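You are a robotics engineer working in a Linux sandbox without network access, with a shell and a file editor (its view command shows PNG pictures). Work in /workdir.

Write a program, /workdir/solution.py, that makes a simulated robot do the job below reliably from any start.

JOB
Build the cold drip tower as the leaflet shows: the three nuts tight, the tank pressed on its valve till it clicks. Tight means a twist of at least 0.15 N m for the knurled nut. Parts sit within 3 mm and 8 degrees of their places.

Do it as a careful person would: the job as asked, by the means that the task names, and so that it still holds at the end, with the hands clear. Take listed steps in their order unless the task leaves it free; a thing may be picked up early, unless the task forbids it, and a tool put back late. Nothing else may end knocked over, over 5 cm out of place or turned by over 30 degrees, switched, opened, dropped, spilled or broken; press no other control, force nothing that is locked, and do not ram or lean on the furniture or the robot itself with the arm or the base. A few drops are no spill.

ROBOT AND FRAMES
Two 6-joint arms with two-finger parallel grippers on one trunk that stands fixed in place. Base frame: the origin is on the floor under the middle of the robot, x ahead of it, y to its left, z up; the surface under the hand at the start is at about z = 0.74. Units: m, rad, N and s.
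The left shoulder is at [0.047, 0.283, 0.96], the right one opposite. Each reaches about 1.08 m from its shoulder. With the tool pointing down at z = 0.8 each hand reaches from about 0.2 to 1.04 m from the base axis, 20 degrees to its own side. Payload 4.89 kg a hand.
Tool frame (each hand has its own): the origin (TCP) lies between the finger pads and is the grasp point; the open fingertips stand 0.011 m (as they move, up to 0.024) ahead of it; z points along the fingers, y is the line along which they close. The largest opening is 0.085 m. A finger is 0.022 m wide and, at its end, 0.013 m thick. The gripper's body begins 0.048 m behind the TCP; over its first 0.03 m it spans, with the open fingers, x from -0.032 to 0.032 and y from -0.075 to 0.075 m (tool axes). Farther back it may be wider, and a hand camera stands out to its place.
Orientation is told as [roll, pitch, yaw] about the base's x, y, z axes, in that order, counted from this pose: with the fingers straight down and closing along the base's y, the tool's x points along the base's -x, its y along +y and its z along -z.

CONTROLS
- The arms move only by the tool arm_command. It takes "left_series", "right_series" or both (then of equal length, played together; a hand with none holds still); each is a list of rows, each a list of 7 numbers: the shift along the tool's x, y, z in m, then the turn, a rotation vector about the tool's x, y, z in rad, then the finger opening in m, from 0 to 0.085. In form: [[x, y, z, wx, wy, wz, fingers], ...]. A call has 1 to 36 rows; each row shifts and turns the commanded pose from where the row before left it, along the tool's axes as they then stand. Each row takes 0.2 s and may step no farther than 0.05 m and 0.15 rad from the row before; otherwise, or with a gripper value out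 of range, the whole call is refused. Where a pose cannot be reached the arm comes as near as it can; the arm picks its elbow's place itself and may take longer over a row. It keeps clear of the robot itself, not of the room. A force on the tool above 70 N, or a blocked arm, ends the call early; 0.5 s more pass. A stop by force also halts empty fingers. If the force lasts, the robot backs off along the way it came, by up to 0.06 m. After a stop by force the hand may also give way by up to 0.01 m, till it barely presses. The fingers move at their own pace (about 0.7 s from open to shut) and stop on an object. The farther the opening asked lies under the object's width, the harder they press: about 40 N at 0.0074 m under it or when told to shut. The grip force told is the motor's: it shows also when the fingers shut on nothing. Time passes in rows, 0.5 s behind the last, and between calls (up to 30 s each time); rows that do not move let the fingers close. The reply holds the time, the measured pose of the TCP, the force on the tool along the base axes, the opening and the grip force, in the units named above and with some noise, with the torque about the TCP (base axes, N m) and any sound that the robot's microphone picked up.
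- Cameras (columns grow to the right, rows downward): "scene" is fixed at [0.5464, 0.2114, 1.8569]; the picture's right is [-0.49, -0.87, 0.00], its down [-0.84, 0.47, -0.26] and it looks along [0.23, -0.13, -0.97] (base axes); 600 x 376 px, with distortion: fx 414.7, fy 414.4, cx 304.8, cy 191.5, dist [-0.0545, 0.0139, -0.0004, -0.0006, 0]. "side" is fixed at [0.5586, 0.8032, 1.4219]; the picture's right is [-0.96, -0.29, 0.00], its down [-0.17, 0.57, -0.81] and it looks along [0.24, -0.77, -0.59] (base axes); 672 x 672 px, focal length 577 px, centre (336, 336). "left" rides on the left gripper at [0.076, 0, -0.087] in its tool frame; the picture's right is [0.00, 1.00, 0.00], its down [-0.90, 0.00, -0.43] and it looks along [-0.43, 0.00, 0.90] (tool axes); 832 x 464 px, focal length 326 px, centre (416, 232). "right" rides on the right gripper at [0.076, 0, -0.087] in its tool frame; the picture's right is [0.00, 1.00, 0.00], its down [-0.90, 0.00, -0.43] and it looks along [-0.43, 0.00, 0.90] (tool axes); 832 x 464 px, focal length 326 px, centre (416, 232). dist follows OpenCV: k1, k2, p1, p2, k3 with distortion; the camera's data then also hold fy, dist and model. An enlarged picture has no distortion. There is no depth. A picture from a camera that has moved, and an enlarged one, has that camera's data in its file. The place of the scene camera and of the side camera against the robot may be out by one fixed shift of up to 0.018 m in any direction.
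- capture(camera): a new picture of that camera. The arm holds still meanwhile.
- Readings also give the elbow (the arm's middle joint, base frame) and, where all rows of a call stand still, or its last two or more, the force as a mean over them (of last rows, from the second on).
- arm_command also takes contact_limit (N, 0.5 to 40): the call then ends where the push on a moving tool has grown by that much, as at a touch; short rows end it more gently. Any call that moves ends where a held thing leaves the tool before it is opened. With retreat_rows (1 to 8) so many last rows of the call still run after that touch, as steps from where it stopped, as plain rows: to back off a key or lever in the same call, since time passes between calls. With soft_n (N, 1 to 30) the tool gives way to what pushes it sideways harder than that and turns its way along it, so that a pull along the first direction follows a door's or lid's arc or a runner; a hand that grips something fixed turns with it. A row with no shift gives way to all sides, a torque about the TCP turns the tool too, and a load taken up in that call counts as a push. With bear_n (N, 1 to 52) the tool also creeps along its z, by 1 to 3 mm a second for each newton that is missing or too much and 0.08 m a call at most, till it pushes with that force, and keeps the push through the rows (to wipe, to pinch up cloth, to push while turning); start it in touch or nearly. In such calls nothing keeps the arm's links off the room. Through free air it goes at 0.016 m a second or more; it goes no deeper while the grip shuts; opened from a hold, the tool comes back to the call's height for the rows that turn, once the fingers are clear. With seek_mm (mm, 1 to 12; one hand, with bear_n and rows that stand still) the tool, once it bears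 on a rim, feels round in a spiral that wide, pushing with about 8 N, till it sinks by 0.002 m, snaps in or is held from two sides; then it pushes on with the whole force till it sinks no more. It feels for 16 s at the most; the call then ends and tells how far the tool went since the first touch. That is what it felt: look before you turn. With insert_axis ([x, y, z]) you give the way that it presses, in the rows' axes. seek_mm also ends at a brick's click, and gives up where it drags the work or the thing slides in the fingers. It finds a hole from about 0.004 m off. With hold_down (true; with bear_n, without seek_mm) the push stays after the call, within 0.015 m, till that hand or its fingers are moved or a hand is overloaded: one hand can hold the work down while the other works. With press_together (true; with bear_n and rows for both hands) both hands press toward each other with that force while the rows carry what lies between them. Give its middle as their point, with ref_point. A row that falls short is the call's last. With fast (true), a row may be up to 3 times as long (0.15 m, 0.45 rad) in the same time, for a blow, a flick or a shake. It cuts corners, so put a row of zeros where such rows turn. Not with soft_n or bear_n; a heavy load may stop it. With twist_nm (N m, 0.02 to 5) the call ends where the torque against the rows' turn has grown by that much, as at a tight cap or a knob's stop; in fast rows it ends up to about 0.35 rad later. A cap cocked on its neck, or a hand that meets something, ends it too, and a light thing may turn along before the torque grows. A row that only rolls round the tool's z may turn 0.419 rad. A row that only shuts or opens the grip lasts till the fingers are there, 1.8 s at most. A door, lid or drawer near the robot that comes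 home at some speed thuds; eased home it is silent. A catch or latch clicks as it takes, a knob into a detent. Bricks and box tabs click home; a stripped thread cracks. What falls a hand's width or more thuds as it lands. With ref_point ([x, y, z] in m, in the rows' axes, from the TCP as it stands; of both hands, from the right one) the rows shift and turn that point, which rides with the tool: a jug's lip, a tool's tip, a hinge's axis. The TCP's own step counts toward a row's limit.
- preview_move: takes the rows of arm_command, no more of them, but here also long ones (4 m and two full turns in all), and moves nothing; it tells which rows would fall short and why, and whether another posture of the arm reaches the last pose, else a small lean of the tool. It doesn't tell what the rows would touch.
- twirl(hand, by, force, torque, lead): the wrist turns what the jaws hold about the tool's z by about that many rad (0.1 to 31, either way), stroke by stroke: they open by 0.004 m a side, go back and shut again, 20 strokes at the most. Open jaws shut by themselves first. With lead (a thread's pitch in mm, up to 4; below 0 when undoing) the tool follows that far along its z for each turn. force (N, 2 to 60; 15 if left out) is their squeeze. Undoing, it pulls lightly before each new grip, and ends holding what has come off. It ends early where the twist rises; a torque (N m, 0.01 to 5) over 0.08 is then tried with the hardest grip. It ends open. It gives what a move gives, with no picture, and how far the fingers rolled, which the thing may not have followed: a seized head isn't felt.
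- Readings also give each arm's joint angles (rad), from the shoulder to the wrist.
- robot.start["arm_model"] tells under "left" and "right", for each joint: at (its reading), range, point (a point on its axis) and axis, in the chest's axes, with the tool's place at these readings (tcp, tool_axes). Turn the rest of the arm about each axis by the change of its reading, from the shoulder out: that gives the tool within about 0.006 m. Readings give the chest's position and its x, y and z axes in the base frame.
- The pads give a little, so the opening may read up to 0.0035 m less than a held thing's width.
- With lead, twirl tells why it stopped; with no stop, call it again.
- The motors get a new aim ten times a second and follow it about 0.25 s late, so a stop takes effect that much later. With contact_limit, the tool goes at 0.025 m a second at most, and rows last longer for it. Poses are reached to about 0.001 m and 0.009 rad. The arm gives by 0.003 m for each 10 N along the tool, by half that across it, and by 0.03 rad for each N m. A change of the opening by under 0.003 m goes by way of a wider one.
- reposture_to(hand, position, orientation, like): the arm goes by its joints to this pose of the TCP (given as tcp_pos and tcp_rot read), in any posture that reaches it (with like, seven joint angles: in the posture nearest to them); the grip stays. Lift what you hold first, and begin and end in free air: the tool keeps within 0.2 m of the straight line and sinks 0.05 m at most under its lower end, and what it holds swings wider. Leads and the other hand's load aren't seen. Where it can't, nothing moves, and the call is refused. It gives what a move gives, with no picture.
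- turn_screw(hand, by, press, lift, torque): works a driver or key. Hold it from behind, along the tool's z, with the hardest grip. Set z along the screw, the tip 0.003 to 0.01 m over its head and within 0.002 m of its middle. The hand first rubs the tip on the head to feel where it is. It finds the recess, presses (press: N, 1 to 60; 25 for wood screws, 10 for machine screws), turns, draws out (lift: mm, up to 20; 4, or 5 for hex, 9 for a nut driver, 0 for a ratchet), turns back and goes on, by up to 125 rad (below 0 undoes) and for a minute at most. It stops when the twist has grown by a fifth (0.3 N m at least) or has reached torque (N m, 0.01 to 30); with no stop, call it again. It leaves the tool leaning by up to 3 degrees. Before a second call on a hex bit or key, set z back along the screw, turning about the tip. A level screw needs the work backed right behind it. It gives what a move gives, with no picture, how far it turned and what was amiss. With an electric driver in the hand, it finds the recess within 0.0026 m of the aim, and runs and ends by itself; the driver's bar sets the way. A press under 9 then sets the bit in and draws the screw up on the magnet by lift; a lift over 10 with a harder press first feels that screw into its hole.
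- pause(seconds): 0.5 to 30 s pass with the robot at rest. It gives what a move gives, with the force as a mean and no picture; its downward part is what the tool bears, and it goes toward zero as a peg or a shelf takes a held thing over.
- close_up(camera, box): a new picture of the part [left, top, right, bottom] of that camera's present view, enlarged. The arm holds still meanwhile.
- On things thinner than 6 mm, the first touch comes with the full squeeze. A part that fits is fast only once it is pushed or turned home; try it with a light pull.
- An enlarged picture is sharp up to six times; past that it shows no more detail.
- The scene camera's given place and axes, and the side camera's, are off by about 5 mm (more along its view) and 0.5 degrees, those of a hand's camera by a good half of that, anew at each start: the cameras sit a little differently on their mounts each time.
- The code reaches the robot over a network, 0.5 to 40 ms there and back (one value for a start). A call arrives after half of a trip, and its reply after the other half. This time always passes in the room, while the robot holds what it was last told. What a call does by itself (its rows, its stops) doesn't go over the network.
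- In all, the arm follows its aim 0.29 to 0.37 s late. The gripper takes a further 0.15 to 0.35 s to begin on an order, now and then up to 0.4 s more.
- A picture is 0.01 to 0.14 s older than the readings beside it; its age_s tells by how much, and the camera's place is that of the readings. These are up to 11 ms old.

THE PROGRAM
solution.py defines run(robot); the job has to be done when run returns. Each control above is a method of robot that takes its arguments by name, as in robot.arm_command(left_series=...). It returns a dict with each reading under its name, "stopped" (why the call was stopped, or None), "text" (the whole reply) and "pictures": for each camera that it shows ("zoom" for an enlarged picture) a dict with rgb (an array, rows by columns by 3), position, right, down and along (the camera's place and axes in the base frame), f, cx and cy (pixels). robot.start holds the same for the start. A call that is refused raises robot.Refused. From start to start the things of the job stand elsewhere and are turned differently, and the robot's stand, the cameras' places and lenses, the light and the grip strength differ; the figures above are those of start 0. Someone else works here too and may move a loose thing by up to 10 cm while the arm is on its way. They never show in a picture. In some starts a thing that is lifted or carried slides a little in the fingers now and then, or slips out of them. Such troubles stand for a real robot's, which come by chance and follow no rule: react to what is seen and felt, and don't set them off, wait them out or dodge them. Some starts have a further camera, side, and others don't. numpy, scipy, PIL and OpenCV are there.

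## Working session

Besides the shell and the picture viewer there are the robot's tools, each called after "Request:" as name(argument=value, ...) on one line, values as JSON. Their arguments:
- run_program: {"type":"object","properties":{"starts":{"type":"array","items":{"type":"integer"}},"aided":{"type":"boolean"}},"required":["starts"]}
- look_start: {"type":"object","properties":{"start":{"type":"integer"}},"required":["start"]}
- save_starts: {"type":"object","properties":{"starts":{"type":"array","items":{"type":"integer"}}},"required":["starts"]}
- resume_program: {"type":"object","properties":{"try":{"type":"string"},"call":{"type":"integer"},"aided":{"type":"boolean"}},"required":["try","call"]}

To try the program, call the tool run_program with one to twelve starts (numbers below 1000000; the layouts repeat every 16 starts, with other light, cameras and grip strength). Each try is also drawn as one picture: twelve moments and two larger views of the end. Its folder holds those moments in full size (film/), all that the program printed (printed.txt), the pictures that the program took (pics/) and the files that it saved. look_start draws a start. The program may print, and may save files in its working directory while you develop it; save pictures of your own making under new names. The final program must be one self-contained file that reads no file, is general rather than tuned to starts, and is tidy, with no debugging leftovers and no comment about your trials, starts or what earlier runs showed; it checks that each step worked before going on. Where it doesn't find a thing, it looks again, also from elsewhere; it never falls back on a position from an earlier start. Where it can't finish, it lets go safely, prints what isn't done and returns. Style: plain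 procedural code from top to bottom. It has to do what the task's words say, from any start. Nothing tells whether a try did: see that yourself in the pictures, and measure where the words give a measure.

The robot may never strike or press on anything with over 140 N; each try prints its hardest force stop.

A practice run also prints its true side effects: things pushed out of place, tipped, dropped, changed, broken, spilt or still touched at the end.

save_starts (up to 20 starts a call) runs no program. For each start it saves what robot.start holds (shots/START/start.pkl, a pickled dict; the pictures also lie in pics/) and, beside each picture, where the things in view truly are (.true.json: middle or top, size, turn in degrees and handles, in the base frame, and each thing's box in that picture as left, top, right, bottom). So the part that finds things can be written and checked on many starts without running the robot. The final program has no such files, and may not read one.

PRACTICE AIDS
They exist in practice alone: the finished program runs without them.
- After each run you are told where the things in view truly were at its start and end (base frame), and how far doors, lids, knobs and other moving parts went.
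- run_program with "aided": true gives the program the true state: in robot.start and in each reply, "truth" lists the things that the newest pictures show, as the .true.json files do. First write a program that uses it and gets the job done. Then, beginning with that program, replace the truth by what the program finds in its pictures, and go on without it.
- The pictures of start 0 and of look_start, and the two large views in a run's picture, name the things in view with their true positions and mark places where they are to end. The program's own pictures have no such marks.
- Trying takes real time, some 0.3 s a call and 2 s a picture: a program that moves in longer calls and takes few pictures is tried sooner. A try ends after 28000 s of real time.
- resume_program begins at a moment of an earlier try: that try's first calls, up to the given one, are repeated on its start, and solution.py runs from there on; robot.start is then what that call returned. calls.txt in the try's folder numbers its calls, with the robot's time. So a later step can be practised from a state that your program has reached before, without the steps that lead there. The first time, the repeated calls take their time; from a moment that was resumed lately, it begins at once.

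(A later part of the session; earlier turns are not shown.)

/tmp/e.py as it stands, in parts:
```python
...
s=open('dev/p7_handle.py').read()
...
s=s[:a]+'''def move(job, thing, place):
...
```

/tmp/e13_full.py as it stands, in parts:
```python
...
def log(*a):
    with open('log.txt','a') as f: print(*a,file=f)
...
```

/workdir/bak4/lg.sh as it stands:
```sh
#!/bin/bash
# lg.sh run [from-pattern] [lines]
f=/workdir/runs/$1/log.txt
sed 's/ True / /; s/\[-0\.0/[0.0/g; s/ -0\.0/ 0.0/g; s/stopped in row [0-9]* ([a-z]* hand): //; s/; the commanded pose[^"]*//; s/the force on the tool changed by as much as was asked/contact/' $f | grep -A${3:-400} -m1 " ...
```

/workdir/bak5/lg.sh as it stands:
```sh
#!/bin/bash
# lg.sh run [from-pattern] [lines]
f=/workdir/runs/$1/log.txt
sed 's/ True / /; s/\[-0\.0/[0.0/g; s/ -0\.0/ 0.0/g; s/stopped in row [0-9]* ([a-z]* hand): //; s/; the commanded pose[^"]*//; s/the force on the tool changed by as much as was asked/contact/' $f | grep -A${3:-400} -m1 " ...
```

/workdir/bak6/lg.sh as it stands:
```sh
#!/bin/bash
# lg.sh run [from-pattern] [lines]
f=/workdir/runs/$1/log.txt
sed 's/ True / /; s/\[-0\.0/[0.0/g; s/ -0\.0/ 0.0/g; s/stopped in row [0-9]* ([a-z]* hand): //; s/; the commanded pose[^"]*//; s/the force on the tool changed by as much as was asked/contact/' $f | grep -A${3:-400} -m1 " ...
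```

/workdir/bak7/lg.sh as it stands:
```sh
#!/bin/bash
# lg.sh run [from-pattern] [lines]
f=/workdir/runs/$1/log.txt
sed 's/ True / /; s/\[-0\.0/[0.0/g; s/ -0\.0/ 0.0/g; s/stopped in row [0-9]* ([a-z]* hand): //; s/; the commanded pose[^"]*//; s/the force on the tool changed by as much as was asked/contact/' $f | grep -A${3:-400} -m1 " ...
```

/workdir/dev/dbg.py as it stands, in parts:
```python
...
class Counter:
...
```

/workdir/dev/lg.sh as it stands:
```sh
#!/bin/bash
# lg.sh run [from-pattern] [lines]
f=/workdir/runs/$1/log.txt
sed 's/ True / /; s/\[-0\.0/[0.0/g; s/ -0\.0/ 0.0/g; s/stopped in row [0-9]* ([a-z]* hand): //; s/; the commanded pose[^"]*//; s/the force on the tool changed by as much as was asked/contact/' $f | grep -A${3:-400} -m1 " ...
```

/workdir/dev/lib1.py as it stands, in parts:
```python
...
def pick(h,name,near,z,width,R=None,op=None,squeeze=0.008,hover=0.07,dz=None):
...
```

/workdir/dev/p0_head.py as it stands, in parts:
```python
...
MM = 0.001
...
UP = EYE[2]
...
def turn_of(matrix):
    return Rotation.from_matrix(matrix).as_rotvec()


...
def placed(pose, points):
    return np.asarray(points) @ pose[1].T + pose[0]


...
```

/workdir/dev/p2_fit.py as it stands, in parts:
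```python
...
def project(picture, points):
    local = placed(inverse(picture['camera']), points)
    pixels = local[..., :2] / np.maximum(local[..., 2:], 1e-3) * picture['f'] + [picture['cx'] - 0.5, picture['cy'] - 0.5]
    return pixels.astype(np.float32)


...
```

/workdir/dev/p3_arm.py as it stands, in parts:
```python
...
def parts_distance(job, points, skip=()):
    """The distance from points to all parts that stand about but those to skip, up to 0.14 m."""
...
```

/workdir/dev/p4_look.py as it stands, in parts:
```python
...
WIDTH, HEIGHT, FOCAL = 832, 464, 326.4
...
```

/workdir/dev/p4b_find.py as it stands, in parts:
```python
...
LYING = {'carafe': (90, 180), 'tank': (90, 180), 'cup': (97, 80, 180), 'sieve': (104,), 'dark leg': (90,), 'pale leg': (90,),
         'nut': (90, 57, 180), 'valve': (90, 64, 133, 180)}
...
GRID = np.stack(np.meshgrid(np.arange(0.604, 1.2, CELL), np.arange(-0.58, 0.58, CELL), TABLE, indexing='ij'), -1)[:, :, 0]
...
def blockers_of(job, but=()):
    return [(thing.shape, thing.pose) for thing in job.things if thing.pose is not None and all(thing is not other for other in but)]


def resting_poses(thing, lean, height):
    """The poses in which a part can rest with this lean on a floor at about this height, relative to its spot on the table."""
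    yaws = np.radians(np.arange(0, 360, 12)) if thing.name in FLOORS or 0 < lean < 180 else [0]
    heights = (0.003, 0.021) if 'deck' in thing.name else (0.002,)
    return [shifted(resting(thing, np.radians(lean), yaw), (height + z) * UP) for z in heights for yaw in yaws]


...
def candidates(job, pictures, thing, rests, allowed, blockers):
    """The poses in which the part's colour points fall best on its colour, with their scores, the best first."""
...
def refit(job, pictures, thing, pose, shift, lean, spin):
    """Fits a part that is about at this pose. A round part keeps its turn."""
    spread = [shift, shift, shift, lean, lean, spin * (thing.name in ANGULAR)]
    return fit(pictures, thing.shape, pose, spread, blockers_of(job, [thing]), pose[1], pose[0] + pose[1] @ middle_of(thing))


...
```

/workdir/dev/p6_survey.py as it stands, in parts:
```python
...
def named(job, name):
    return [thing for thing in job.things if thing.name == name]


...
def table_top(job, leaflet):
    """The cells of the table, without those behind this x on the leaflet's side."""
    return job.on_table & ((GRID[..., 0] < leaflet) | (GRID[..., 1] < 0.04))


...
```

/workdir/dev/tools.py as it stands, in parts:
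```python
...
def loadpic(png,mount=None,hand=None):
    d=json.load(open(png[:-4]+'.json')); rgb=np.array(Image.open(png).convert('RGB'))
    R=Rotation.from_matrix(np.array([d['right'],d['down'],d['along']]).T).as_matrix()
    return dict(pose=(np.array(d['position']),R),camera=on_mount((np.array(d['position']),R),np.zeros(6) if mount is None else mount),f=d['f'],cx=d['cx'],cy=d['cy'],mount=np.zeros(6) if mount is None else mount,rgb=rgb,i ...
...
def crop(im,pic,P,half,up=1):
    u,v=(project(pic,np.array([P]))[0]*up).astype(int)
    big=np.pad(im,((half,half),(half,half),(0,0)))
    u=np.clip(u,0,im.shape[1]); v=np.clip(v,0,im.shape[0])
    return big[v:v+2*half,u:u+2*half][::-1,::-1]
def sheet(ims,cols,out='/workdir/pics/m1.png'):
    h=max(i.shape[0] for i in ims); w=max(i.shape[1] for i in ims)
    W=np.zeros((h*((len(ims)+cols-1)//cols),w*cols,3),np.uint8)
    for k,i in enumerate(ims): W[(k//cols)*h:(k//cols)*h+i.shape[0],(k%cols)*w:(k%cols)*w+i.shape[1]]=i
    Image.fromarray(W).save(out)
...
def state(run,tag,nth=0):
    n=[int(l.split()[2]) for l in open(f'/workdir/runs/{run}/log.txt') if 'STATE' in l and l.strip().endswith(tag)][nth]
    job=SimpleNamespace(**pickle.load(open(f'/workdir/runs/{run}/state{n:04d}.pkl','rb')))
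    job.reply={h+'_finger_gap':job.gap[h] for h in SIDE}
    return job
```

```bash
cd /workdir; echo 252; dev/lg.sh 037_start252 "MOVE sieve" 40 220; echo 253; dev/lg.sh 037_start253 "SURVEY" 40 220
```

```text
252
 512 == MOVE sieve [898.1 -516.8 741.9] y0.0 l1.3 to [712.6 -52.8 849.3] y30.2 l0.0
 520   hover s89 s90 d [-0.9 1.4 0.0] l0.2 
 534   pick right tilt 0 w12  gap 0.0117 40.4
 536     ! right ['heard: thud', 'the held thing left the tool
 536     ! travel failed right [712.1 -52.8 989.9] the held thing left the tool
 883 END cpu 224
253
  27 SURVEY b96 d94 p95 d95 d95 d93 p98 p95 p98 c88 c90 t89 l96 v91 n86 n86 n87 p93 s98 b96 d94 p96 d96 d96 d94 p97 p96 p97 c88 c93 t90 l97 v91 n89 n88 n89 p96 s97 cpu 41 [1.4 5.9 -3.4 2.0 0.4 0.9] [-1.4 2.0 -6.7 1.2 2.0
  27 SITE [688.0 -16.0 740.0] y-90.0 l0.0 [] cpu 44
  27   STATE 17 base
  27 == MOVE base [692.8 15.2 740.4] y94.4 l0.1 to [688.0 -16.0 740.0] y-90.0 l0.0
  64   hover b91 b90 d [0.5 -0.1 0.0] l0.2 
  78   pick right tilt 0 w70  gap 0.0677 18.2
  81     ! right ['the held thing left the tool
  81     ! travel failed right [688.2 -15.8 790.7] the held thing left the tool
 126   look_again base b93 b84 b84 b86 [686.2 27.2 740.2] y136.1 l0.1
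 137   hover b90 b89 d [0.1 0.2 0.0] l0.2 
 153   pick left tilt 0 w70  gap 0.0678 21.5
 160     ! left ['heard: thud', 'the held thing left the tool
 160     ! travel failed left [687.7 -16.4 790.9] the held thing left the tool
 253 END cpu 63
```

```bash
cd /workdir; echo 254; dev/lg.sh 037_start254 "MOVE nut" 40 220; echo 262; dev/lg.sh 037_start262 "MOVE tank" 80 200
```

```text
254
 652 == MOVE nut [634.0 37.5 739.9] y-0.0 l0.6 to [815.8 44.4 971.7] y88.2 l0.0
 662   hover n75 n84 d [-0.6 -0.5 0.0] l2.0 
 673     ! right ['heard: thud, thud', 'the held thing left the tool
 676   pick False right tilt 13 w24  gap 0.0341 0.0
1169 END cpu 270
262
1824 == MOVE tank [969.5 59.0 740.5] y0.1 l0.9 to [784.0 90.8 976.9] y31.0 l0.0
1834   hover t85 t80 d [-1.5 3.3 0.0] l0.4 
1846   pick left tilt 46 w58  gap 0.0578 36.6
1849     ! left ['the held thing left the tool
1849     ! travel failed left [778.5 92.0 1070.4] the held thing left the tool
1895   look_again tank t39 t92 t74 t83 t68 [951.4 78.1 768.8] y0.5 l90.1
1895   => False tank [951.4 78.1 768.8] y0.5 l90.1 seat [167.3 -12.7 -208.1]
1902 END cpu 144
```

View /workdir/runs/037_start253/film.png

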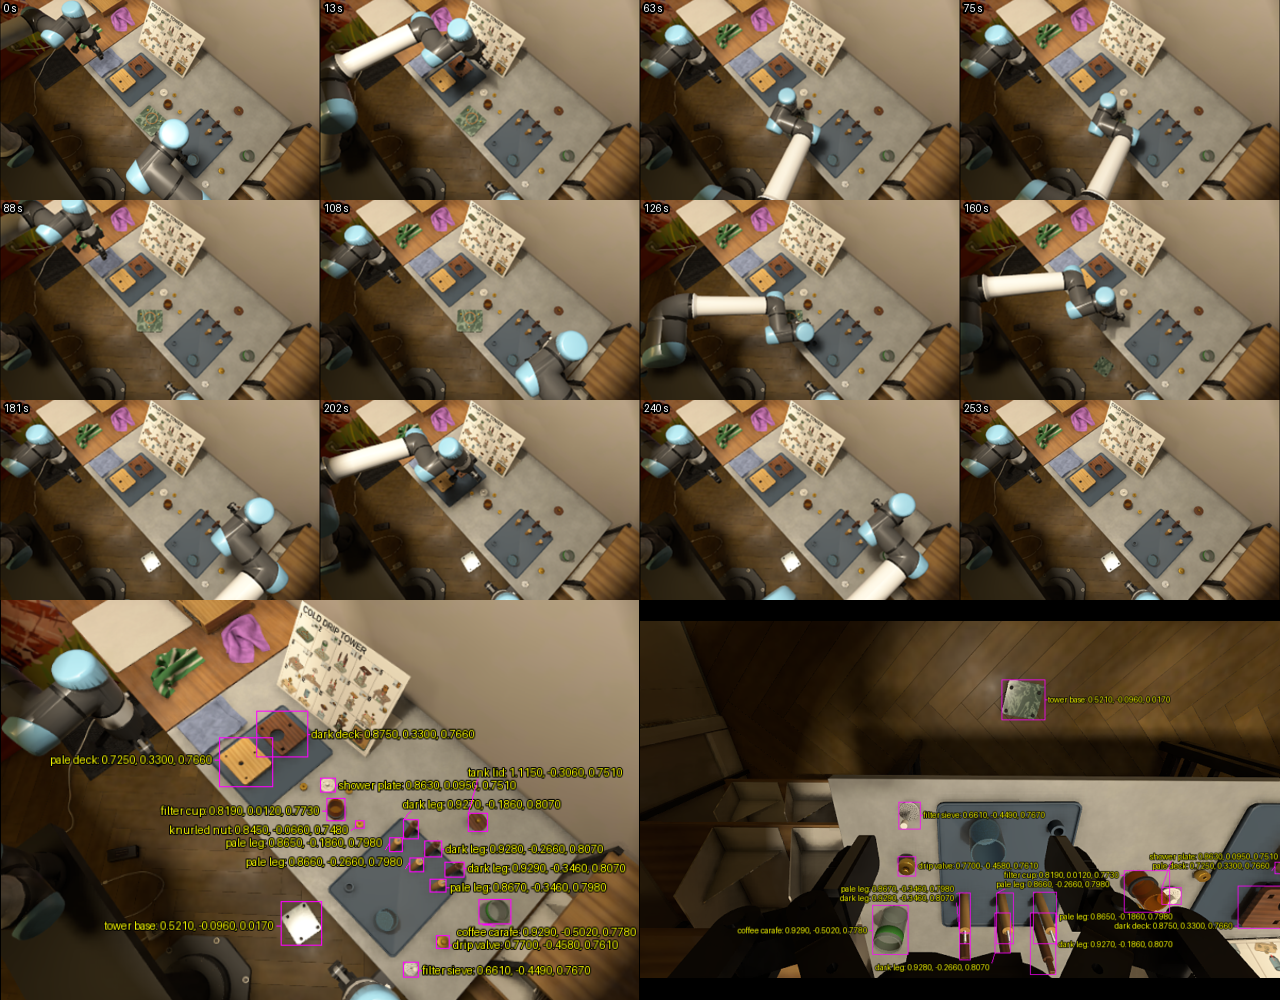

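```bash
cd /workdir; sed -n 1,60p runs/037_start253/calls.txt | cut -c1-160; ls runs/037_start253 runs/037_start253/film; cat dev/tools.py
```

```text
1 1.9 s arm_command
2 3.4 s arm_command
3 3.4 s capture
4 6.8 s arm_command
5 6.8 s capture
6 10.7 s arm_command
7 10.8 s capture
8 12.6 s arm_command
9 12.6 s capture
10 15.3 s arm_command
11 17.9 s arm_command
12 17.9 s capture
13 20.2 s arm_command
14 20.2 s capture
15 23.8 s arm_command
16 23.8 s capture
17 27.1 s arm_command
18 27.2 s capture
19 63.5 s arm_command
20 63.5 s close_up
21 64.9 s arm_command
22 67.4 s arm_command
23 68.5 s arm_command
24 69.6 s arm_command
25 70.7 s arm_command
26 71.8 s arm_command
27 73.3 s arm_command
28 74.8 s arm_command
29 77.5 s arm_command
30 81.2 s arm_command
31 85.9 s arm_command
32 87.8 s arm_command
33 87.8 s capture
34 91.1 s arm_command
35 91.2 s capture
36 95.1 s arm_command
37 95.2 s capture
38 96.9 s arm_command
39 96.9 s capture
40 99.6 s arm_command
41 102.1 s arm_command
42 102.2 s capture
43 104.5 s arm_command
44 104.5 s capture
45 108.1 s arm_command
46 108.1 s capture
47 111.4 s arm_command
48 111.5 s capture
49 115.7 s arm_command
50 119.3 s arm_command
51 119.3 s close_up
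52 126.5 s arm_command
53 126.5 s close_up
54 137.4 s arm_command
55 137.4 s close_up
56 138.8 s arm_command
57 141.3 s arm_command
58 142.4 s arm_command
59 143.5 s arm_command
60 144.6 s arm_command
runs/037_start253:
calls.txt
film
film.png
log.txt
pics
printed.txt
solution.py
state0017.pkl
survey.pkl

runs/037_start253/film:
00_0s.png
01_13s.png
02_63s.png
03_75s.png
04_88s.png
05_108s.png
06_126s.png
07_160s.png
08_181s.png
09_202s.png
10_240s.png
11_253s.png
import sys,json,glob,pickle,os
from PIL import Image
for f in sorted(glob.glob('/workdir/dev/p[0-8]*_*.py')): exec(open(f).read())
def loadpic(png,mount=None,hand=None):
    d=json.load(open(png[:-4]+'.json')); rgb=np.array(Image.open(png).convert('RGB'))
    R=Rotation.from_matrix(np.array([d['right'],d['down'],d['along']]).T).as_matrix()
    return dict(pose=(np.array(d['position']),R),camera=on_mount((np.array(d['position']),R),np.zeros(6) if mount is None else mount),f=d['f'],cx=d['cx'],cy=d['cy'],mount=np.zeros(6) if mount is None else mount,rgb=rgb,image=cv2.GaussianBlur(rgb.astype(np.float32),(0,0),0.7),hands=[(hand_shape(OPEN),chain((np.array(d['position']),R),inverse(CAMERA)))],hand=hand or ('left' if 'left' in png else 'right'))
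def draw(pic,items,others=(),up=1):
    im=(255*(pic['rgb']/255.)**0.7).astype(np.uint8)
    im=cv2.resize(im,None,fx=up,fy=up,interpolation=cv2.INTER_CUBIC)
    for k,(shape,pose) in enumerate(items):
        pts=visible_edges(pic,shape,pose,list(others)+[it for j,it in enumerate(items) if j!=k])[0]
        if len(pts)==0: continue
        for u,v in (project(pic,placed(pose,pts))+0.5)*up-0.5:
            cv2.circle(im,(int(u*16),int(v*16)),14,[(0,255,255),(255,0,255),(0,255,0)][k%3],-1,cv2.LINE_AA,4)
    return im
def crop(im,pic,P,half,up=1):
    u,v=(project(pic,np.array([P]))[0]*up).astype(int)
    big=np.pad(im,((half,half),(half,half),(0,0)))
    u=np.clip(u,0,im.shape[1]); v=np.clip(v,0,im.shape[0])
    return big[v:v+2*half,u:u+2*half][::-1,::-1]
def sheet(ims,cols,out='/workdir/pics/m1.png'):
    h=max(i.shape[0] for i in ims); w=max(i.shape[1] for i in ims)
    W=np.zeros((h*((len(ims)+cols-1)//cols),w*cols,3),np.uint8)
    for k,i in enumerate(ims): W[(k//cols)*h:(k//cols)*h+i.shape[0],(k%cols)*w:(k%cols)*w+i.shape[1]]=i
    Image.fromarray(W).save(out)
NAMES={'tower base':'base','coffee carafe':'carafe','filter cup':'cup','filter sieve':'sieve','shower plate':'plate','drip valve':'valve','tank lid':'lid','knurled nut':'nut'}
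def true_pose(t):
    n=NAMES.get(t['name'],t['name']); yaw=np.radians(t['yaw'])
    off={'base':15.5,'dark deck':17.1,'pale deck':17.1}.get(n,0)*MM
    p=np.array([t['centre'][0],t['centre'][1],t['foot_top_z'][0]])-turn(UP*yaw)@[0,off,0]
    return n,(p,turn(UP*yaw))
def truths(s):
    seen={}
    for f in sorted(glob.glob(f'/workdir/shots/{s%16}/pics/*.true.json')):
        for t in json.load(open(f))['things']: seen[(t['name'],tuple(t['centre']))]=t
    return [true_pose(t) for t in seen.values()]
def refine_shape(name,groups,params,iters=4):
    """groups: list of (pics,pose); params: list of lists of (prism,field) that change together"""
    shape=[list(p) for p in SHAPES[name]]; poses=[g[1] for g in groups]
    for it in range(iters):
        A=[];b=[];w=[]; n=len(params); G=len(groups)
        for gi,(pics,_) in enumerate(groups):
            pose=poses[gi]
            for pic in pics:
                eye=pic['camera'][0]; le=placed(inverse(pose),eye)
                pts,tan=model_edges(shape,le); own=np.concatenate([[k]*len(model_edges([p],le)[0]) for k,p in enumerate(shape)])
                seen=in_view(pic,placed(pose,pts),[(shape,pose)]+pic['hands'])
                if seen.sum()<5: continue
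                pts,tan,own=pts[seen],tan[seen],own[seen]
                width=[0.9,0.6,0.35,0.25,0.25,0.25][it]*MM
                P,N,S=edge_profiles(pic,(pts,tan),pose,3*width); off,wt=edge_offsets(S,3*width,width)
                J=np.zeros((len(P),n+4*G)); Nl=N@pose[1]
                for k,grp in enumerate(params):
                    for (pi,fld) in grp:
                        m=own==pi; pr=shape[pi]
                        if fld=='r':
                            flat=np.abs(tan[:,2])<0.5
                            out=np.where(flat[:,None],np.cross(tan,UP),unit((pts-[pr[1],pr[2],0])*[1,1,0]))
                            J[m,k]+=(out*Nl).sum(1)[m]
                        elif fld in('z0','z1'):
                            z=pr[6 if fld=='z0' else 7]; J[m&(np.abs(pts[:,2]-z)<1e-6),k]+=Nl[m&(np.abs(pts[:,2]-z)<1e-6),2]
                        elif fld=='x': J[m,k]+=Nl[m,0]*np.sign(pr[1])
                        elif fld=='y': J[m,k]+=Nl[m,1]
                J[:,n+4*gi:n+4*gi+3]=N; J[:,n+4*gi+3]=np.cross(P-pose[0],N)[:,2]
                A.append(J); b.append(off); w.append(wt)
        A=np.vstack(A); b=np.concatenate(b); w=np.concatenate(w)
        reg=np.diag([0.3]*n+[0.01,0.01,0.3,1e-5]*G)
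        d=np.linalg.solve((A.T*w)@A+reg,(A.T*w)@b)
        for k,grp in enumerate(params):
            for pi,fld in grp:
                pr=shape[pi]
                if fld=='r': pr[3]+=d[k];pr[4]+=d[k];pr[5]=max(pr[5]+d[k],0.0002) if pr[5]>0.001 else pr[5]
                elif fld=='x': pr[1]+=d[k]*np.sign(pr[1])
                else: pr[{'y':2,'z0':6,'z1':7}[fld]]+=d[k]
        for gi in range(G):
            e=d[n+4*gi:n+4*gi+4]; poses[gi]=(poses[gi][0]+e[:3],turn(UP*e[3])@poses[gi][1])
    print(name,'pose',np.round(poses[0][0],4))
    for p in shape: print('   ',p[0],np.round(np.array(p[1:])*1000,2))
    return shape,poses

def loadrec(run,k):
    r=pickle.load(open(f'/workdir/runs/{run}/rec{k:02d}.pkl','rb'))
    for p in r['pics']: p['rgb']=p['image']; p['image']=p['image'].astype(np.float32)
    return r
def show(p): return (255*(p['rgb']/255.)**0.7).astype(np.uint8)[::-1,::-1]
def runpic(run,name):
    V=pickle.load(open(f'/workdir/runs/{run}/survey.pkl','rb')); f=f'/workdir/runs/{run}/pics/{name}.png'
    d=json.load(open(f[:-4]+'.json')); hand=('left' if 'left' in name else 'right') if 'zoom' not in name else None
    return V,f
def drawq(pic,found,up=1):
    im=cv2.resize((255*(np.clip(pic['image'],0,255)/255.)**0.7).astype(np.uint8),None,fx=up,fy=up,interpolation=cv2.INTER_CUBIC)
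    for f in found:
        for p,own,planes,w in f.marks:
            if p['image'] is not pic['image']: continue
            P=placed(f.pose,own); e=np.abs((placed(inverse(p['camera']),P)*planes).sum(1)); fine=max(1.5*pixel_size(p,f.pose[0]),0.3*MM)
            for (u,v),good in zip((project(pic,P)+0.5)*up-0.5,(w>0.05)&(e<0.7*fine)): cv2.circle(im,(int(u*16),int(v*16)),20,(0,255,0) if good else (255,0,0),-1,cv2.LINE_AA,4)
    return im[::-1,::-1]
def rec(run,k):
    r=pickle.load(open(f'/workdir/runs/{run}/rec{k:03d}.pkl','rb'))
    for p in r['pics']: p['rgb']=cv2.imdecode(p['image'],1); p['image']=p['rgb'].astype(np.float32)
    r['job']=SimpleNamespace(things=[SimpleNamespace(name=n,shape=SHAPES[n],pose=p,hand=h) for n,p,h in r['things']]); r['thing']=r['job'].things[r['index']]
    return r
def state(run,tag,nth=0):
    n=[int(l.split()[2]) for l in open(f'/workdir/runs/{run}/log.txt') if 'STATE' in l and l.strip().endswith(tag)][nth]
    job=SimpleNamespace(**pickle.load(open(f'/workdir/runs/{run}/state{n:04d}.pkl','rb')))
    job.reply={h+'_finger_gap':job.gap[h] for h in SIDE}
    return job
```

```bash
cd /workdir; cat > dev/t40.py <<'E'
import glob,re,sys,os,collections
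runs=sorted(sum([glob.glob('/workdir/runs/%s*'%n) for n in sys.argv[1:]],[]))
picks=collections.Counter(); drops=collections.Counter()
for d in runs:
    if not os.path.exists(d+'/log.txt'): continue
    L=open(d+'/log.txt').read().split('\n'); part=None; pick=None; out=[]
    for i,l in enumerate(L):
        m=re.search(r'== MOVE ([a-z ]+) \[([-\d.]+) ([-\d.]+) ([-\d.]+)',l)
        if m: part=m[1]; at=(float(m[2]),float(m[3]))
        m=re.search(r'^ *(\d+) +pick (True|False) (\w+) tilt (\d+) w(\d+).*gap ([\d.]+) ([\d.]+)',l)
        if m: pick=m; picks[part]+=1
        if 'left the tool' in l and "! travel" not in l:
            t=int(l.split()[0]); drops[part]+=1
            nxt=L[i+1]
            inlift='pick False' in nxt
            la=next((x for x in L[i+1:i+6] if 'look_again' in x or 'hover' in x or 'END' in x or 'meas' in x),'')
            p=re.search(r'\[([-\d.]+) ([-\d.]+) ([-\d.]+)\] y([-\d.]+) l([-\d.]+)',la) if 'look_again' in la else None
            pk=re.search(r'pick (True|False) (\w+) tilt (\d+) w(\d+).*gap ([\d.]+) ([\d.]+)',nxt) if inlift else None
            out.append('%s(%.0f,%.0f) %s %s t%s F%s -> %s'%(part,*at,'LIFT' if inlift else '+%ds'%(t-int(pick[1])),'thud' if 'thud' in l else '',pk[3] if pk else pick[4],'' if pk else pick[7][:2],'(%.0f,%.0f,%.0f) l%.0f'%(float(p[1]),float(p[2]),float(p[3]),float(p[5])) if p else la.split()[1] if la else '?'))
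    ok='lid is in place' in open(d+'/printed.txt').read()
    if out or not ok: print(os.path.basename(d)[:3],os.path.basename(d)[9:],'OK ' if ok else 'BAD','; '.join(out))
print(len(runs),{k:(drops[k],picks[k]) for k in picks})
E
python3 dev/t40.py 030 031 032 033 034 035 036 037
```

```text
030 193 BAD 
030 195 BAD 
030 196 BAD dark deck(760,-173) +4s thud t0 F29 -> !
030 197 BAD base(821,38) +11s  t0 F17 -> !
030 199 BAD 
030 200 BAD 
030 201 BAD 
030 202 BAD 
030 204 BAD 
030 205 BAD 
030 206 BAD 
030 207 BAD 
031 197 BAD None(866,-184) LIFT  t0 F -> hover
031 204 BAD None(866,-184) LIFT  t0 F -> hover; None(866,-184) LIFT  t0 F -> hover; None(866,-184) LIFT  t0 F -> hover
031 205 BAD 
032 221 OK  nut(805,140) +3s  t0 F32 -> !; nut(724,236) +16s thud t30 F26 -> meas41
032 222 BAD nut(746,154) LIFT  t4 F -> hover; nut(635,38) +3s thud t15 F26 -> !
033 209 BAD 
034 224 BAD nut(702,61) +3s  t0 F28 -> !
034 226 OK  carafe(785,-354) LIFT  t0 F -> hover
034 229 OK  base(820,40) LIFT  t0 F -> hover; dark deck(855,326) LIFT  t0 F -> hover
034 230 BAD 
035 232 BAD 
035 233 BAD 
035 234 BAD base(978,-17) +15s  t40 F44 -> meas8
035 235 BAD nut(793,57) +120s  t0 F31 -> !; nut(765,102) +10s thud t55 F30 -> !
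035 236 BAD 
035 237 BAD nut(904,30) +2s  t35 F37 -> !; nut(724,488) +4s thud t30 F42 -> !; nut(723,237) +4s thud t4 F43 -> !
035 238 BAD 
035 239 BAD nut(720,20) +2s  t0 F34 -> !; carafe(1001,-506) +4s  t15 F38 -> !
036 241 BAD 
036 242 OK  sieve(814,-498) +5s  t15 F20 -> !
036 244 OK  base(776,37) +2s  t0 F33 -> !
036 246 OK  pale deck(694,343) +4s thud t45 F24 -> !
036 249 OK  base(795,15) +4s  t0 F32 -> meas4
036 250 OK  base(977,-16) +2s  t40 F18 -> !; base(977,-16) +2s  t40 F18 -> !; base(977,-16) +2s  t40 F18 -> !; base(977,-16) +11s  t25 F20 -> !; pale deck(652,-472) LIFT  t45 F -> hover; nut(942,130) +3s thud t13 F19 -> !
036 251 OK  pale deck(708,429) +3s  t45 F28 -> !
037 252 BAD base(795,15) LIFT  t0 F -> hover; carafe(1116,-379) +4s thud t38 F40 -> !; sieve(898,-517) +2s thud t0 F40 -> !
037 253 BAD base(693,15) +3s  t0 F18 -> !; base(693,15) +7s thud t0 F21 -> !
037 254 BAD nut(634,38) LIFT thud t13 F -> END
037 256 OK  pale deck(708,330) LIFT  t45 F -> hover; nut(828,210) +2s  t15 F32 -> !
037 257 OK  cup(669,-298) LIFT  t0 F -> hover
037 258 OK  base(847,24) LIFT  t0 F -> hover; base(847,24) LIFT  t0 F -> hover; base(847,24) LIFT  t0 F -> hover; base(847,24) LIFT  t0 F -> hover; base(847,24) +1s  t0 F19 -> !; base(847,24) +5s  t0 F16 -> !
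037 259 OK  carafe(774,-284) +3s  t0 F37 -> !; plate(738,208) +18s  t15 F36 -> meas28; nut(724,-196) +3s thud t29 F37 -> !
037 261 OK  pale deck(705,328) +4s thud t45 F17 -> !
037 262 BAD tank(970,59) +3s  t46 F36 -> !
037 263 OK  nut(667,180) +4s thud t1 F27 -> !
66 {'base': (18, 77), 'carafe': (4, 65), 'dark leg': (0, 170), 'dark deck': (2, 60), 'cup': (1, 61), 'sieve': (2, 59), 'plate': (1, 70), 'pale leg': (0, 157), 'nut': (16, 178), 'lid': (0, 37), 'pale deck': (5, 54), None: (4, 21), 'valve': (0, 37), 'tank': (1, 37)}
```

```bash
cd /workdir; ls runs/037_start252/pics | tail -60 | tr '\n' ' '; cat dev/t19.py; cat dev/t38.py
```

```text
411_right.json 411_right.png 413_right.json 413_right.png 416_zoom.json 416_zoom.png 418_zoom.json 418_zoom.png 422_zoom.json 422_zoom.png 424_zoom.json 424_zoom.png 427_zoom.json 427_zoom.png 429_zoom.json 429_zoom.png 432_zoom.json 432_zoom.png 434_zoom.json 434_zoom.png 436_zoom.json 436_zoom.png 438_zoom.json 438_zoom.png 440_left.json 440_left.png 442_left.json 442_left.png 444_left.json 444_left.png 446_left.json 446_left.png 449_right.json 449_right.png 452_right.json 452_right.png 454_right.json 454_right.png 456_right.json 456_right.png 459_zoom.json 459_zoom.png 461_zoom.json 461_zoom.png 465_zoom.json 465_zoom.png 467_zoom.json 467_zoom.png 470_zoom.json 470_zoom.png 472_zoom.json 472_zoom.png 474_zoom.json 474_zoom.png 476_zoom.json 476_zoom.png 479_zoom.json 479_zoom.png 480_zoom.json 480_zoom.png # dry recovery: python3 dev/t19.py run name nth trials seed
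import sys,os,json,glob,pickle
run_,name,nth,N,seed=sys.argv[1],sys.argv[2],int(sys.argv[3]),int(sys.argv[4]),int(sys.argv[5])
sys.argv=['x','%d'%(900+seed)]
exec(open('/workdir/dev/t17.py').read().split('run(Fake())')[0])
def dump_state(*a): pass
def measure(*a): return True
def look(job,hand,*a,**k): return dict(camera=chain(tool_pose(job,hand),CAMERA))
def refit(job,p,t,pose,*a): return SimpleNamespace(pose=pose,quality=0.9,marks=[])
EV=[]
_m=move
def move(job,thing,place):
    r=_m(job,thing,place)
    if r: EV.append('P' if place.supports else ('L' if lean_of(place.pose)>1 else 'U'))
    return r
rng=np.random.default_rng(seed)
def load():
    n=[int(l.split()[2]) for l in open(f'/workdir/runs/{run_}/log.txt') if 'STATE' in l and l.strip().endswith(name)][nth]
    job=SimpleNamespace(**pickle.load(open(f'/workdir/runs/{run_}/state{n:04d}.pkl','rb')))
    job.robot=Counter(Fake()); job.reply=job.robot.start; job.aim={h:tool_pose(job,h) for h in SIDE}; job.leaflet=1.03; job.bumps=0; job.right_edge=GRID[job.on_table][:,1].min(); JOB[0]=job
    job.table_room,job.tray_room=job.table_room[-len(GRID):],job.tray_room[-len(GRID):]
    job.rims=getattr(job,'rims',job.table_room<-1)
    for t in job.things: t.shape=SHAPES[t.name]
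    return job
for k in range(N):
    job=load(); steps=leaflet_steps(job); thing,place=[s for s in steps if not s[0].built][0]
    while True:
        lean=rng.choice(LYING[thing.name]); yaw=rng.uniform(0,6.28); at=np.array([rng.uniform(0.63,1.0),rng.uniform(-0.45,0.3),TABLE])
        thing.pose=shifted(resting(thing,np.radians(lean),yaw),at)
        if parts_distance(job,points_of(thing),[thing]).min()>0.004 and points_of(thing)[:,0].min()>0.6: break
    EV.clear(); t0=time.process_time(); ok=False; gap=parts_distance(job,points_of(thing),[thing]).min(); d=np.linalg.norm((at-job.site[0])[:2])
    for attempt in range(6):
        if move(job,thing,place): ok=True; break
        if attempt==5 or not (set_aside(job,thing) or make_way(job,thing)): break
    print(thing.name,lean,'%3.0f'%np.degrees(yaw),at[:2].round(2),'gap %.3f site %.2f'%(gap,d),''.join(EV),'OK' if ok else 'FAIL','%.0fs'%(time.process_time()-t0),flush=True)
# how often a fallen part can be grasped at all: python3 t38.py name trials
from tools import *
import tools,time
name,N=sys.argv[1],int(sys.argv[2]); rng=np.random.default_rng(0)
runs=[os.path.basename(d) for d in sorted(glob.glob('/workdir/runs/03[24]_*'))]
res=[]; t0=time.time()
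for k in range(N):
    run=runs[k%len(runs)]
    try: job=state(run,name,-1)
    except Exception: continue
    for t in job.things: t.shape=SHAPES[t.name]
    if not job.things[0].built: continue
    thing=[t for t in named(job,name) if not t.built][0]; a,b=thing.pose[0].copy(),job.site[0]
    for _ in range(200):
        at=a+(b-a)*rng.uniform(0,0.8)+rng.normal(size=3)*0.07; at[2]=TABLE
        at[2]+=0.005*(at_cells(job.tray_room,at)>0)
        thing.pose=shifted(resting(thing,np.radians(rng.choice(LYING[name][:1]*3+LYING[name])),rng.uniform(0,6.28)),at)
        P=points_of(thing)
        if parts_distance(job,P,[thing]).min()>0.001 and P[:,0].min()>0.6 and P[:,1].min()>job.right_edge and room_distance(job,P[P[:,2]>TABLE+0.004],[thing]).min()>0: break
    gap=parts_distance(job,P,[thing]).min()
    c=choose_grasp(job,thing); free=None
    if not c:
        keep=[t.pose for t in job.things]
        near=sorted([t for t in job.things if not t.built and t is not thing],key=lambda t:gap_between(thing,thing.pose,t) if 0 else cdist(points_of(t),P).min())
        for n,t in enumerate(near[:3]):
            t.pose=None
            if choose_grasp(job,thing): free=[u.name for u in near[:n+1]]; break
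        print(run,at.round(2),'yaw %.0f lean %.0f gap %.3f'%(np.degrees(np.arctan2(thing.pose[1][1,2],thing.pose[1][0,2])),np.degrees(lean_of(thing.pose)),gap),free,flush=True)
    res.append(2 if c else 1 if free else 0)
print(name,'graspable',np.mean(np.array(res)==2).round(2),'with clearing',np.mean(np.array(res)>0).round(2),len(res),'%.0fs'%(time.time()-t0))
```

View /workdir/runs/037_start252/film.png

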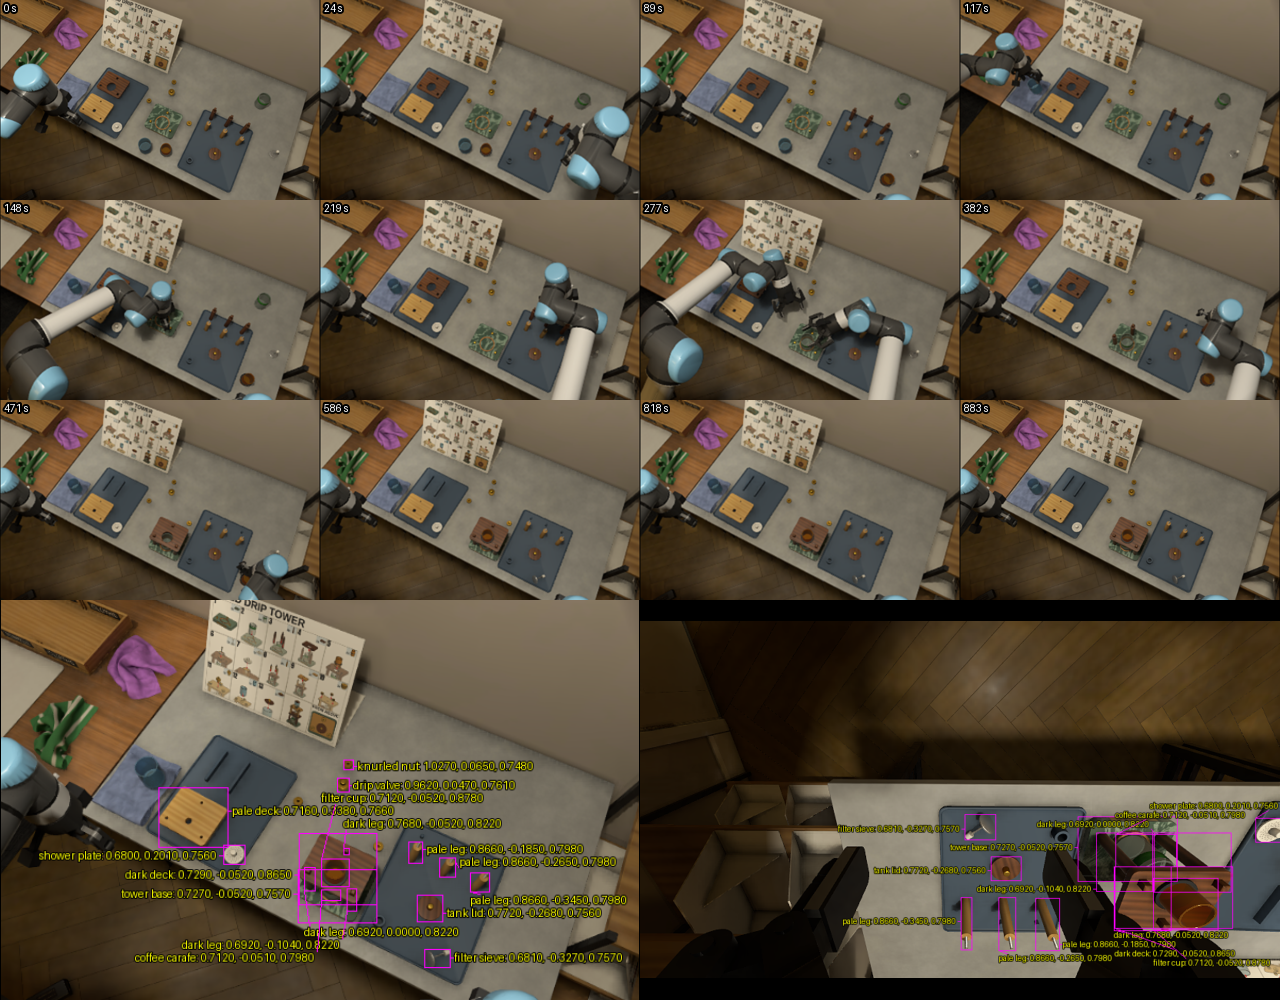

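```bash
cd /workdir; awk '$1>318' runs/037_start252/calls.txt | grep -v arm_command | awk '{printf "%s:%s:%s ",$1,$2,substr($4,1,3)}'; echo; ls runs/037_start252/pics/*.png | xargs -n1 basename | tail -72 | tr '\n' ' '; grep STATE runs/037_start252/log.txt | tail -2
```

```text
320:549.4:cap 323:554.6:cap 325:556.9:cap 327:560.4:cap 329:563.7:cap 332:573.9:clo 334:576.0:clo 337:591.5:clo 340:601.0:clo 343:613.4:clo 345:616.1:clo 347:623.6:clo 349:627.1:clo 351:634.5:clo 352:634.6:clo 354:640.5:cap 356:643.9:cap 358:647.8:cap 360:649.5:cap 363:654.2:cap 365:656.5:cap 367:660.0:cap 369:663.4:cap 372:678.4:clo 374:680.6:clo 377:697.9:clo 379:706.5:clo 382:719.8:clo 384:722.6:clo 386:732.0:clo 388:735.1:clo 390:746.7:clo 392:748.8:clo 394:755.0:cap 396:758.3:cap 398:762.2:cap 400:763.9:cap 403:770.3:cap 405:772.6:cap 407:776.1:cap 409:779.5:cap 412:799.9:clo 414:802.0:clo 417:823.6:clo 419:827.4:clo 422:843.6:clo 424:846.3:clo 426:858.3:clo 428:861.4:clo 430:877.0:clo 431:877.1:clo 
257_zoom.png 269_zoom.png 270_zoom.png 273_zoom.png 284_zoom.png 285_zoom.png 290_zoom.png 291_zoom.png 301_zoom.png 302_zoom.png 305_zoom.png 318_zoom.png 319_zoom.png 325_zoom.png 326_zoom.png 337_zoom.png 338_zoom.png 341_zoom.png 354_left.png 356_left.png 358_left.png 360_left.png 364_right.png 366_right.png 368_right.png 370_right.png 373_zoom.png 375_zoom.png 379_zoom.png 382_zoom.png 385_zoom.png 387_zoom.png 390_zoom.png 392_zoom.png 394_zoom.png 395_zoom.png 397_left.png 399_left.png 401_left.png 403_left.png 406_right.png 409_right.png 411_right.png 413_right.png 416_zoom.png 418_zoom.png 422_zoom.png 424_zoom.png 427_zoom.png 429_zoom.png 432_zoom.png 434_zoom.png 436_zoom.png 438_zoom.png 440_left.png 442_left.png 444_left.png 446_left.png 449_right.png 452_right.png 454_right.png 456_right.png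 459_zoom.png 461_zoom.png 465_zoom.png 467_zoom.png 470_zoom.png 472_zoom.png 474_zoom.png 476_zoom.png 479_zoom.png 480_zoom.png  459   STATE 263 cup
 512   STATE 297 sieve
```

```bash
cd /workdir; cat > dev/t41.py <<'E'
# replay of a search: t41.py run tag nth firstpic
from tools import *
import time
run,tag,nth,first=sys.argv[1],sys.argv[2],int(sys.argv[3]),int(sys.argv[4])
job=state(run,tag,nth)
fs=[f for f in sorted(glob.glob(f'/workdir/runs/{run}/pics/*.png')) if int(os.path.basename(f)[:3])>=first and 'zoom' not in f][:8]
pics=[loadpic(f,job.mount['left' if 'left' in f else 'right']) for f in fs]
thing=[t for t in named(job,tag) if not t.built][0]; thing.pose=None
allowed=table_top(job,1.11)&(parts_distance(job,GRID+0.015*UP,[thing])>0.004)
for lean in (0,)+LYING[tag]:
    for score,pose in candidates(job,pics,thing,resting_poses(thing,lean,0),allowed,blockers_of(job,[thing])):
        found=refit(job,pics,thing,pose,*((4*MM,0.15,0.07) if 0<lean<180 else (3*MM,0.02,0.07)))
        print(lean,'%.2f'%score,pose[0].round(3),'q %.2f'%found.quality,found.pose[0].round(3),found.pose[1][:,2].round(2))
P=np.array([float(v) for v in sys.argv[5:8]])
sheet([cv2.resize(crop((255*(p['rgb']/255.)**0.7).astype(np.uint8),p,P,40),None,fx=4,fy=4,interpolation=cv2.INTER_CUBIC) for p in pics],4)
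E
python3 dev/t41.py 037_start252 sieve 0 354 0.681 -0.327 0.757
```

```text
0 0.81 [1.072 0.532 0.742] q 0.62 [1.076 0.525 0.746] [ 0.01 -0.01  1.  ]
0 0.80 [1.072 0.32  0.742] q 0.48 [1.077 0.32  0.745] [0.   0.01 1.  ]
0 0.79 [1.072 0.336 0.742] q 0.48 [1.08  0.339 0.743] [-0.   -0.01  1.  ]
0 0.77 [1.08  0.124 0.742] q 0.48 [1.082 0.126 0.74 ] [0.02 0.   1.  ]
0 0.76 [1.068 0.268 0.742] q 0.52 [1.071 0.268 0.744] [-0.   -0.01  1.  ]
0 0.75 [ 0.8   -0.06   0.742] q 0.58 [ 0.795 -0.056  0.745] [ 0.01 -0.    1.  ]
0 0.74 [1.088 0.54  0.742] q 0.51 [1.084 0.545 0.739] [ 0. -0.  1.]
0 0.74 [1.072 0.288 0.742] q 0.50 [1.075 0.29  0.748] [-0.   -0.01  1.  ]
104 0.89 [1.062 0.317 0.761] q 0.55 [1.061 0.314 0.766] [-0.21  0.92 -0.33]
104 0.89 [1.084 0.34  0.761] q 0.61 [1.085 0.337 0.759] [-0.53 -0.84 -0.13]
104 0.89 [1.062 0.319 0.761] q 0.40 [1.062 0.319 0.751] [-0.14 -0.99 -0.09]
104 0.88 [1.071 0.334 0.761] q 0.57 [1.072 0.334 0.756] [-0.37  0.91 -0.21]
104 0.88 [1.062 0.269 0.761] q 0.48 [1.058 0.266 0.753] [ 0.15  0.98 -0.14]
104 0.87 [1.062 0.125 0.761] q 0.51 [1.057 0.118 0.755] [0.09 1.   0.01]
104 0.87 [1.058 0.371 0.761] q 0.47 [1.052 0.368 0.76 ] [ 0.22 -0.95 -0.24]
104 0.87 [1.071 0.286 0.761] q 0.55 [1.075 0.285 0.758] [-0.29  0.94 -0.16]
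```

View /workdir/pics/m1.png

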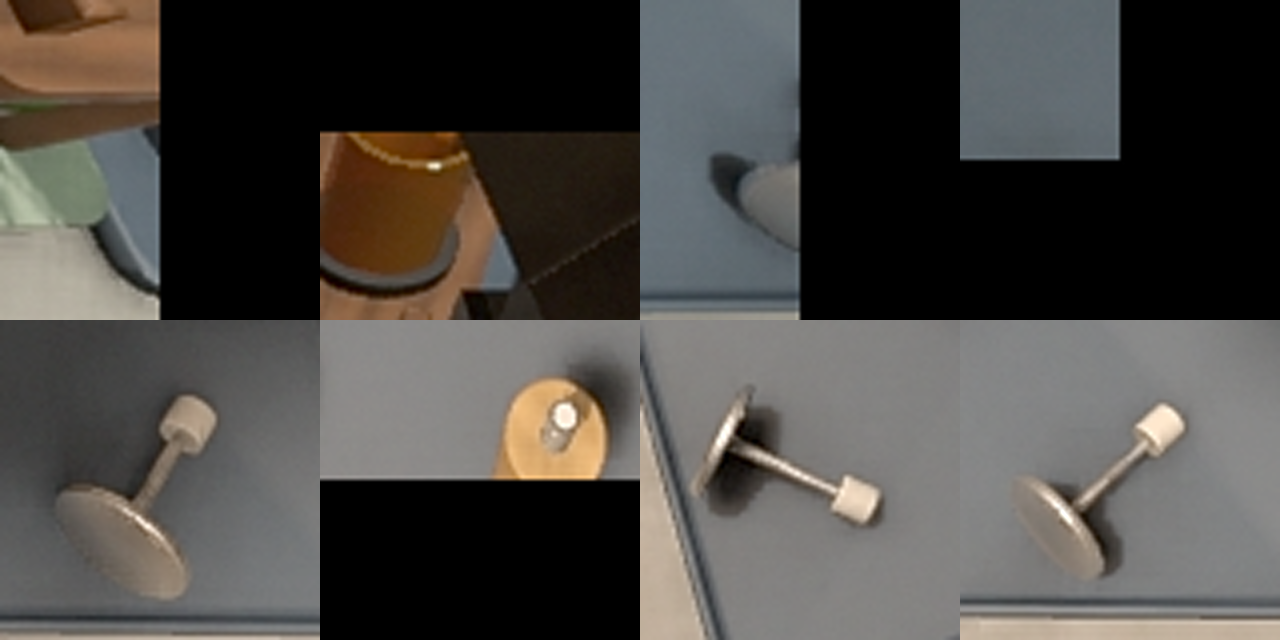

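```bash
cd /workdir; cat > dev/t42.py <<'E'
# change detection: t42.py run tag nth firstpic
from tools import *
run,tag,nth,first=sys.argv[1],sys.argv[2],int(sys.argv[3]),int(sys.argv[4])
job=state(run,tag,nth)
allf=[f for f in sorted(glob.glob(f'/workdir/runs/{run}/pics/*.png')) if 'zoom' not in f and not os.path.basename(f).startswith('000')]
ld=lambda f:loadpic(f,job.mount['left' if 'left' in f else 'right'])
old=[ld(f) for f in allf[:8]]; pics=[ld(f) for f in allf if int(os.path.basename(f)[:3])>=first][:8]
thing=[t for t in named(job,tag) if not t.built][0]; thing.pose=None
ims=[]
for p in pics:
    o=min(old,key=lambda o:np.linalg.norm(o['camera'][0]-p['camera'][0]))
    print(np.round((o['camera'][0]-p['camera'][0])*1000,1),np.round(turn_of(o['camera'][1].T@p['camera'][1]),4))
    corners=GRID[[0,0,100,100],[100,200,100,200]]
    near=placed(p['camera'],np.array([[-1,-.5,1],[1,-.5,1],[1,.5,1],[-1,.5,1]])*0.4)
    H=cv2.getPerspectiveTransform(project(o,near),project(p,near))
    w=cv2.warpPerspective(o['image'],H,(WIDTH,HEIGHT),borderMode=cv2.BORDER_REPLICATE)
    d=np.log(p['image']+10)-np.log(w+10); print(np.median(d,(0,1)).round(3)); d-=np.median(d,(0,1))
    ims.append((np.clip(np.abs(cv2.GaussianBlur(d,(0,0),1.5)).max(2)/0.3,0,1)*255).astype(np.uint8)[::-1,::-1,None].repeat(3,2)[::2,::2])
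sheet(ims,3)
E
python3 dev/t42.py 037_start252 sieve 0 354
```

```text
[ 2.9  1.8 -0.3] [0.0009 0.0115 0.0044]
[0.097 0.098 0.099]
[ 1.   1.9 -1.1] [0.0084 0.006  0.0083]
[-0.01  -0.009 -0.008]
[1.  3.6 1.6] [0.0054 0.01   0.0014]
[0.084 0.084 0.084]
[2.4 3.3 3.4] [0.0079 0.0059 0.0046]
[-0.087 -0.086 -0.085]
[-1.5 -0.3 -0.9] [ 0.0007 -0.0095 -0.0078]
[-0.095 -0.096 -0.101]
[-0.  -3.4 -1.6] [-0.0022 -0.011   0.0028]
[0.129 0.13  0.131]
[ 0.2 -1.  -2.1] [ 0.0011 -0.0004  0.0075]
[-0.046 -0.046 -0.045]
[ 0.7 -1.6 -1.7] [-0.0014 -0.003   0.0023]
[0.018 0.018 0.018]
```

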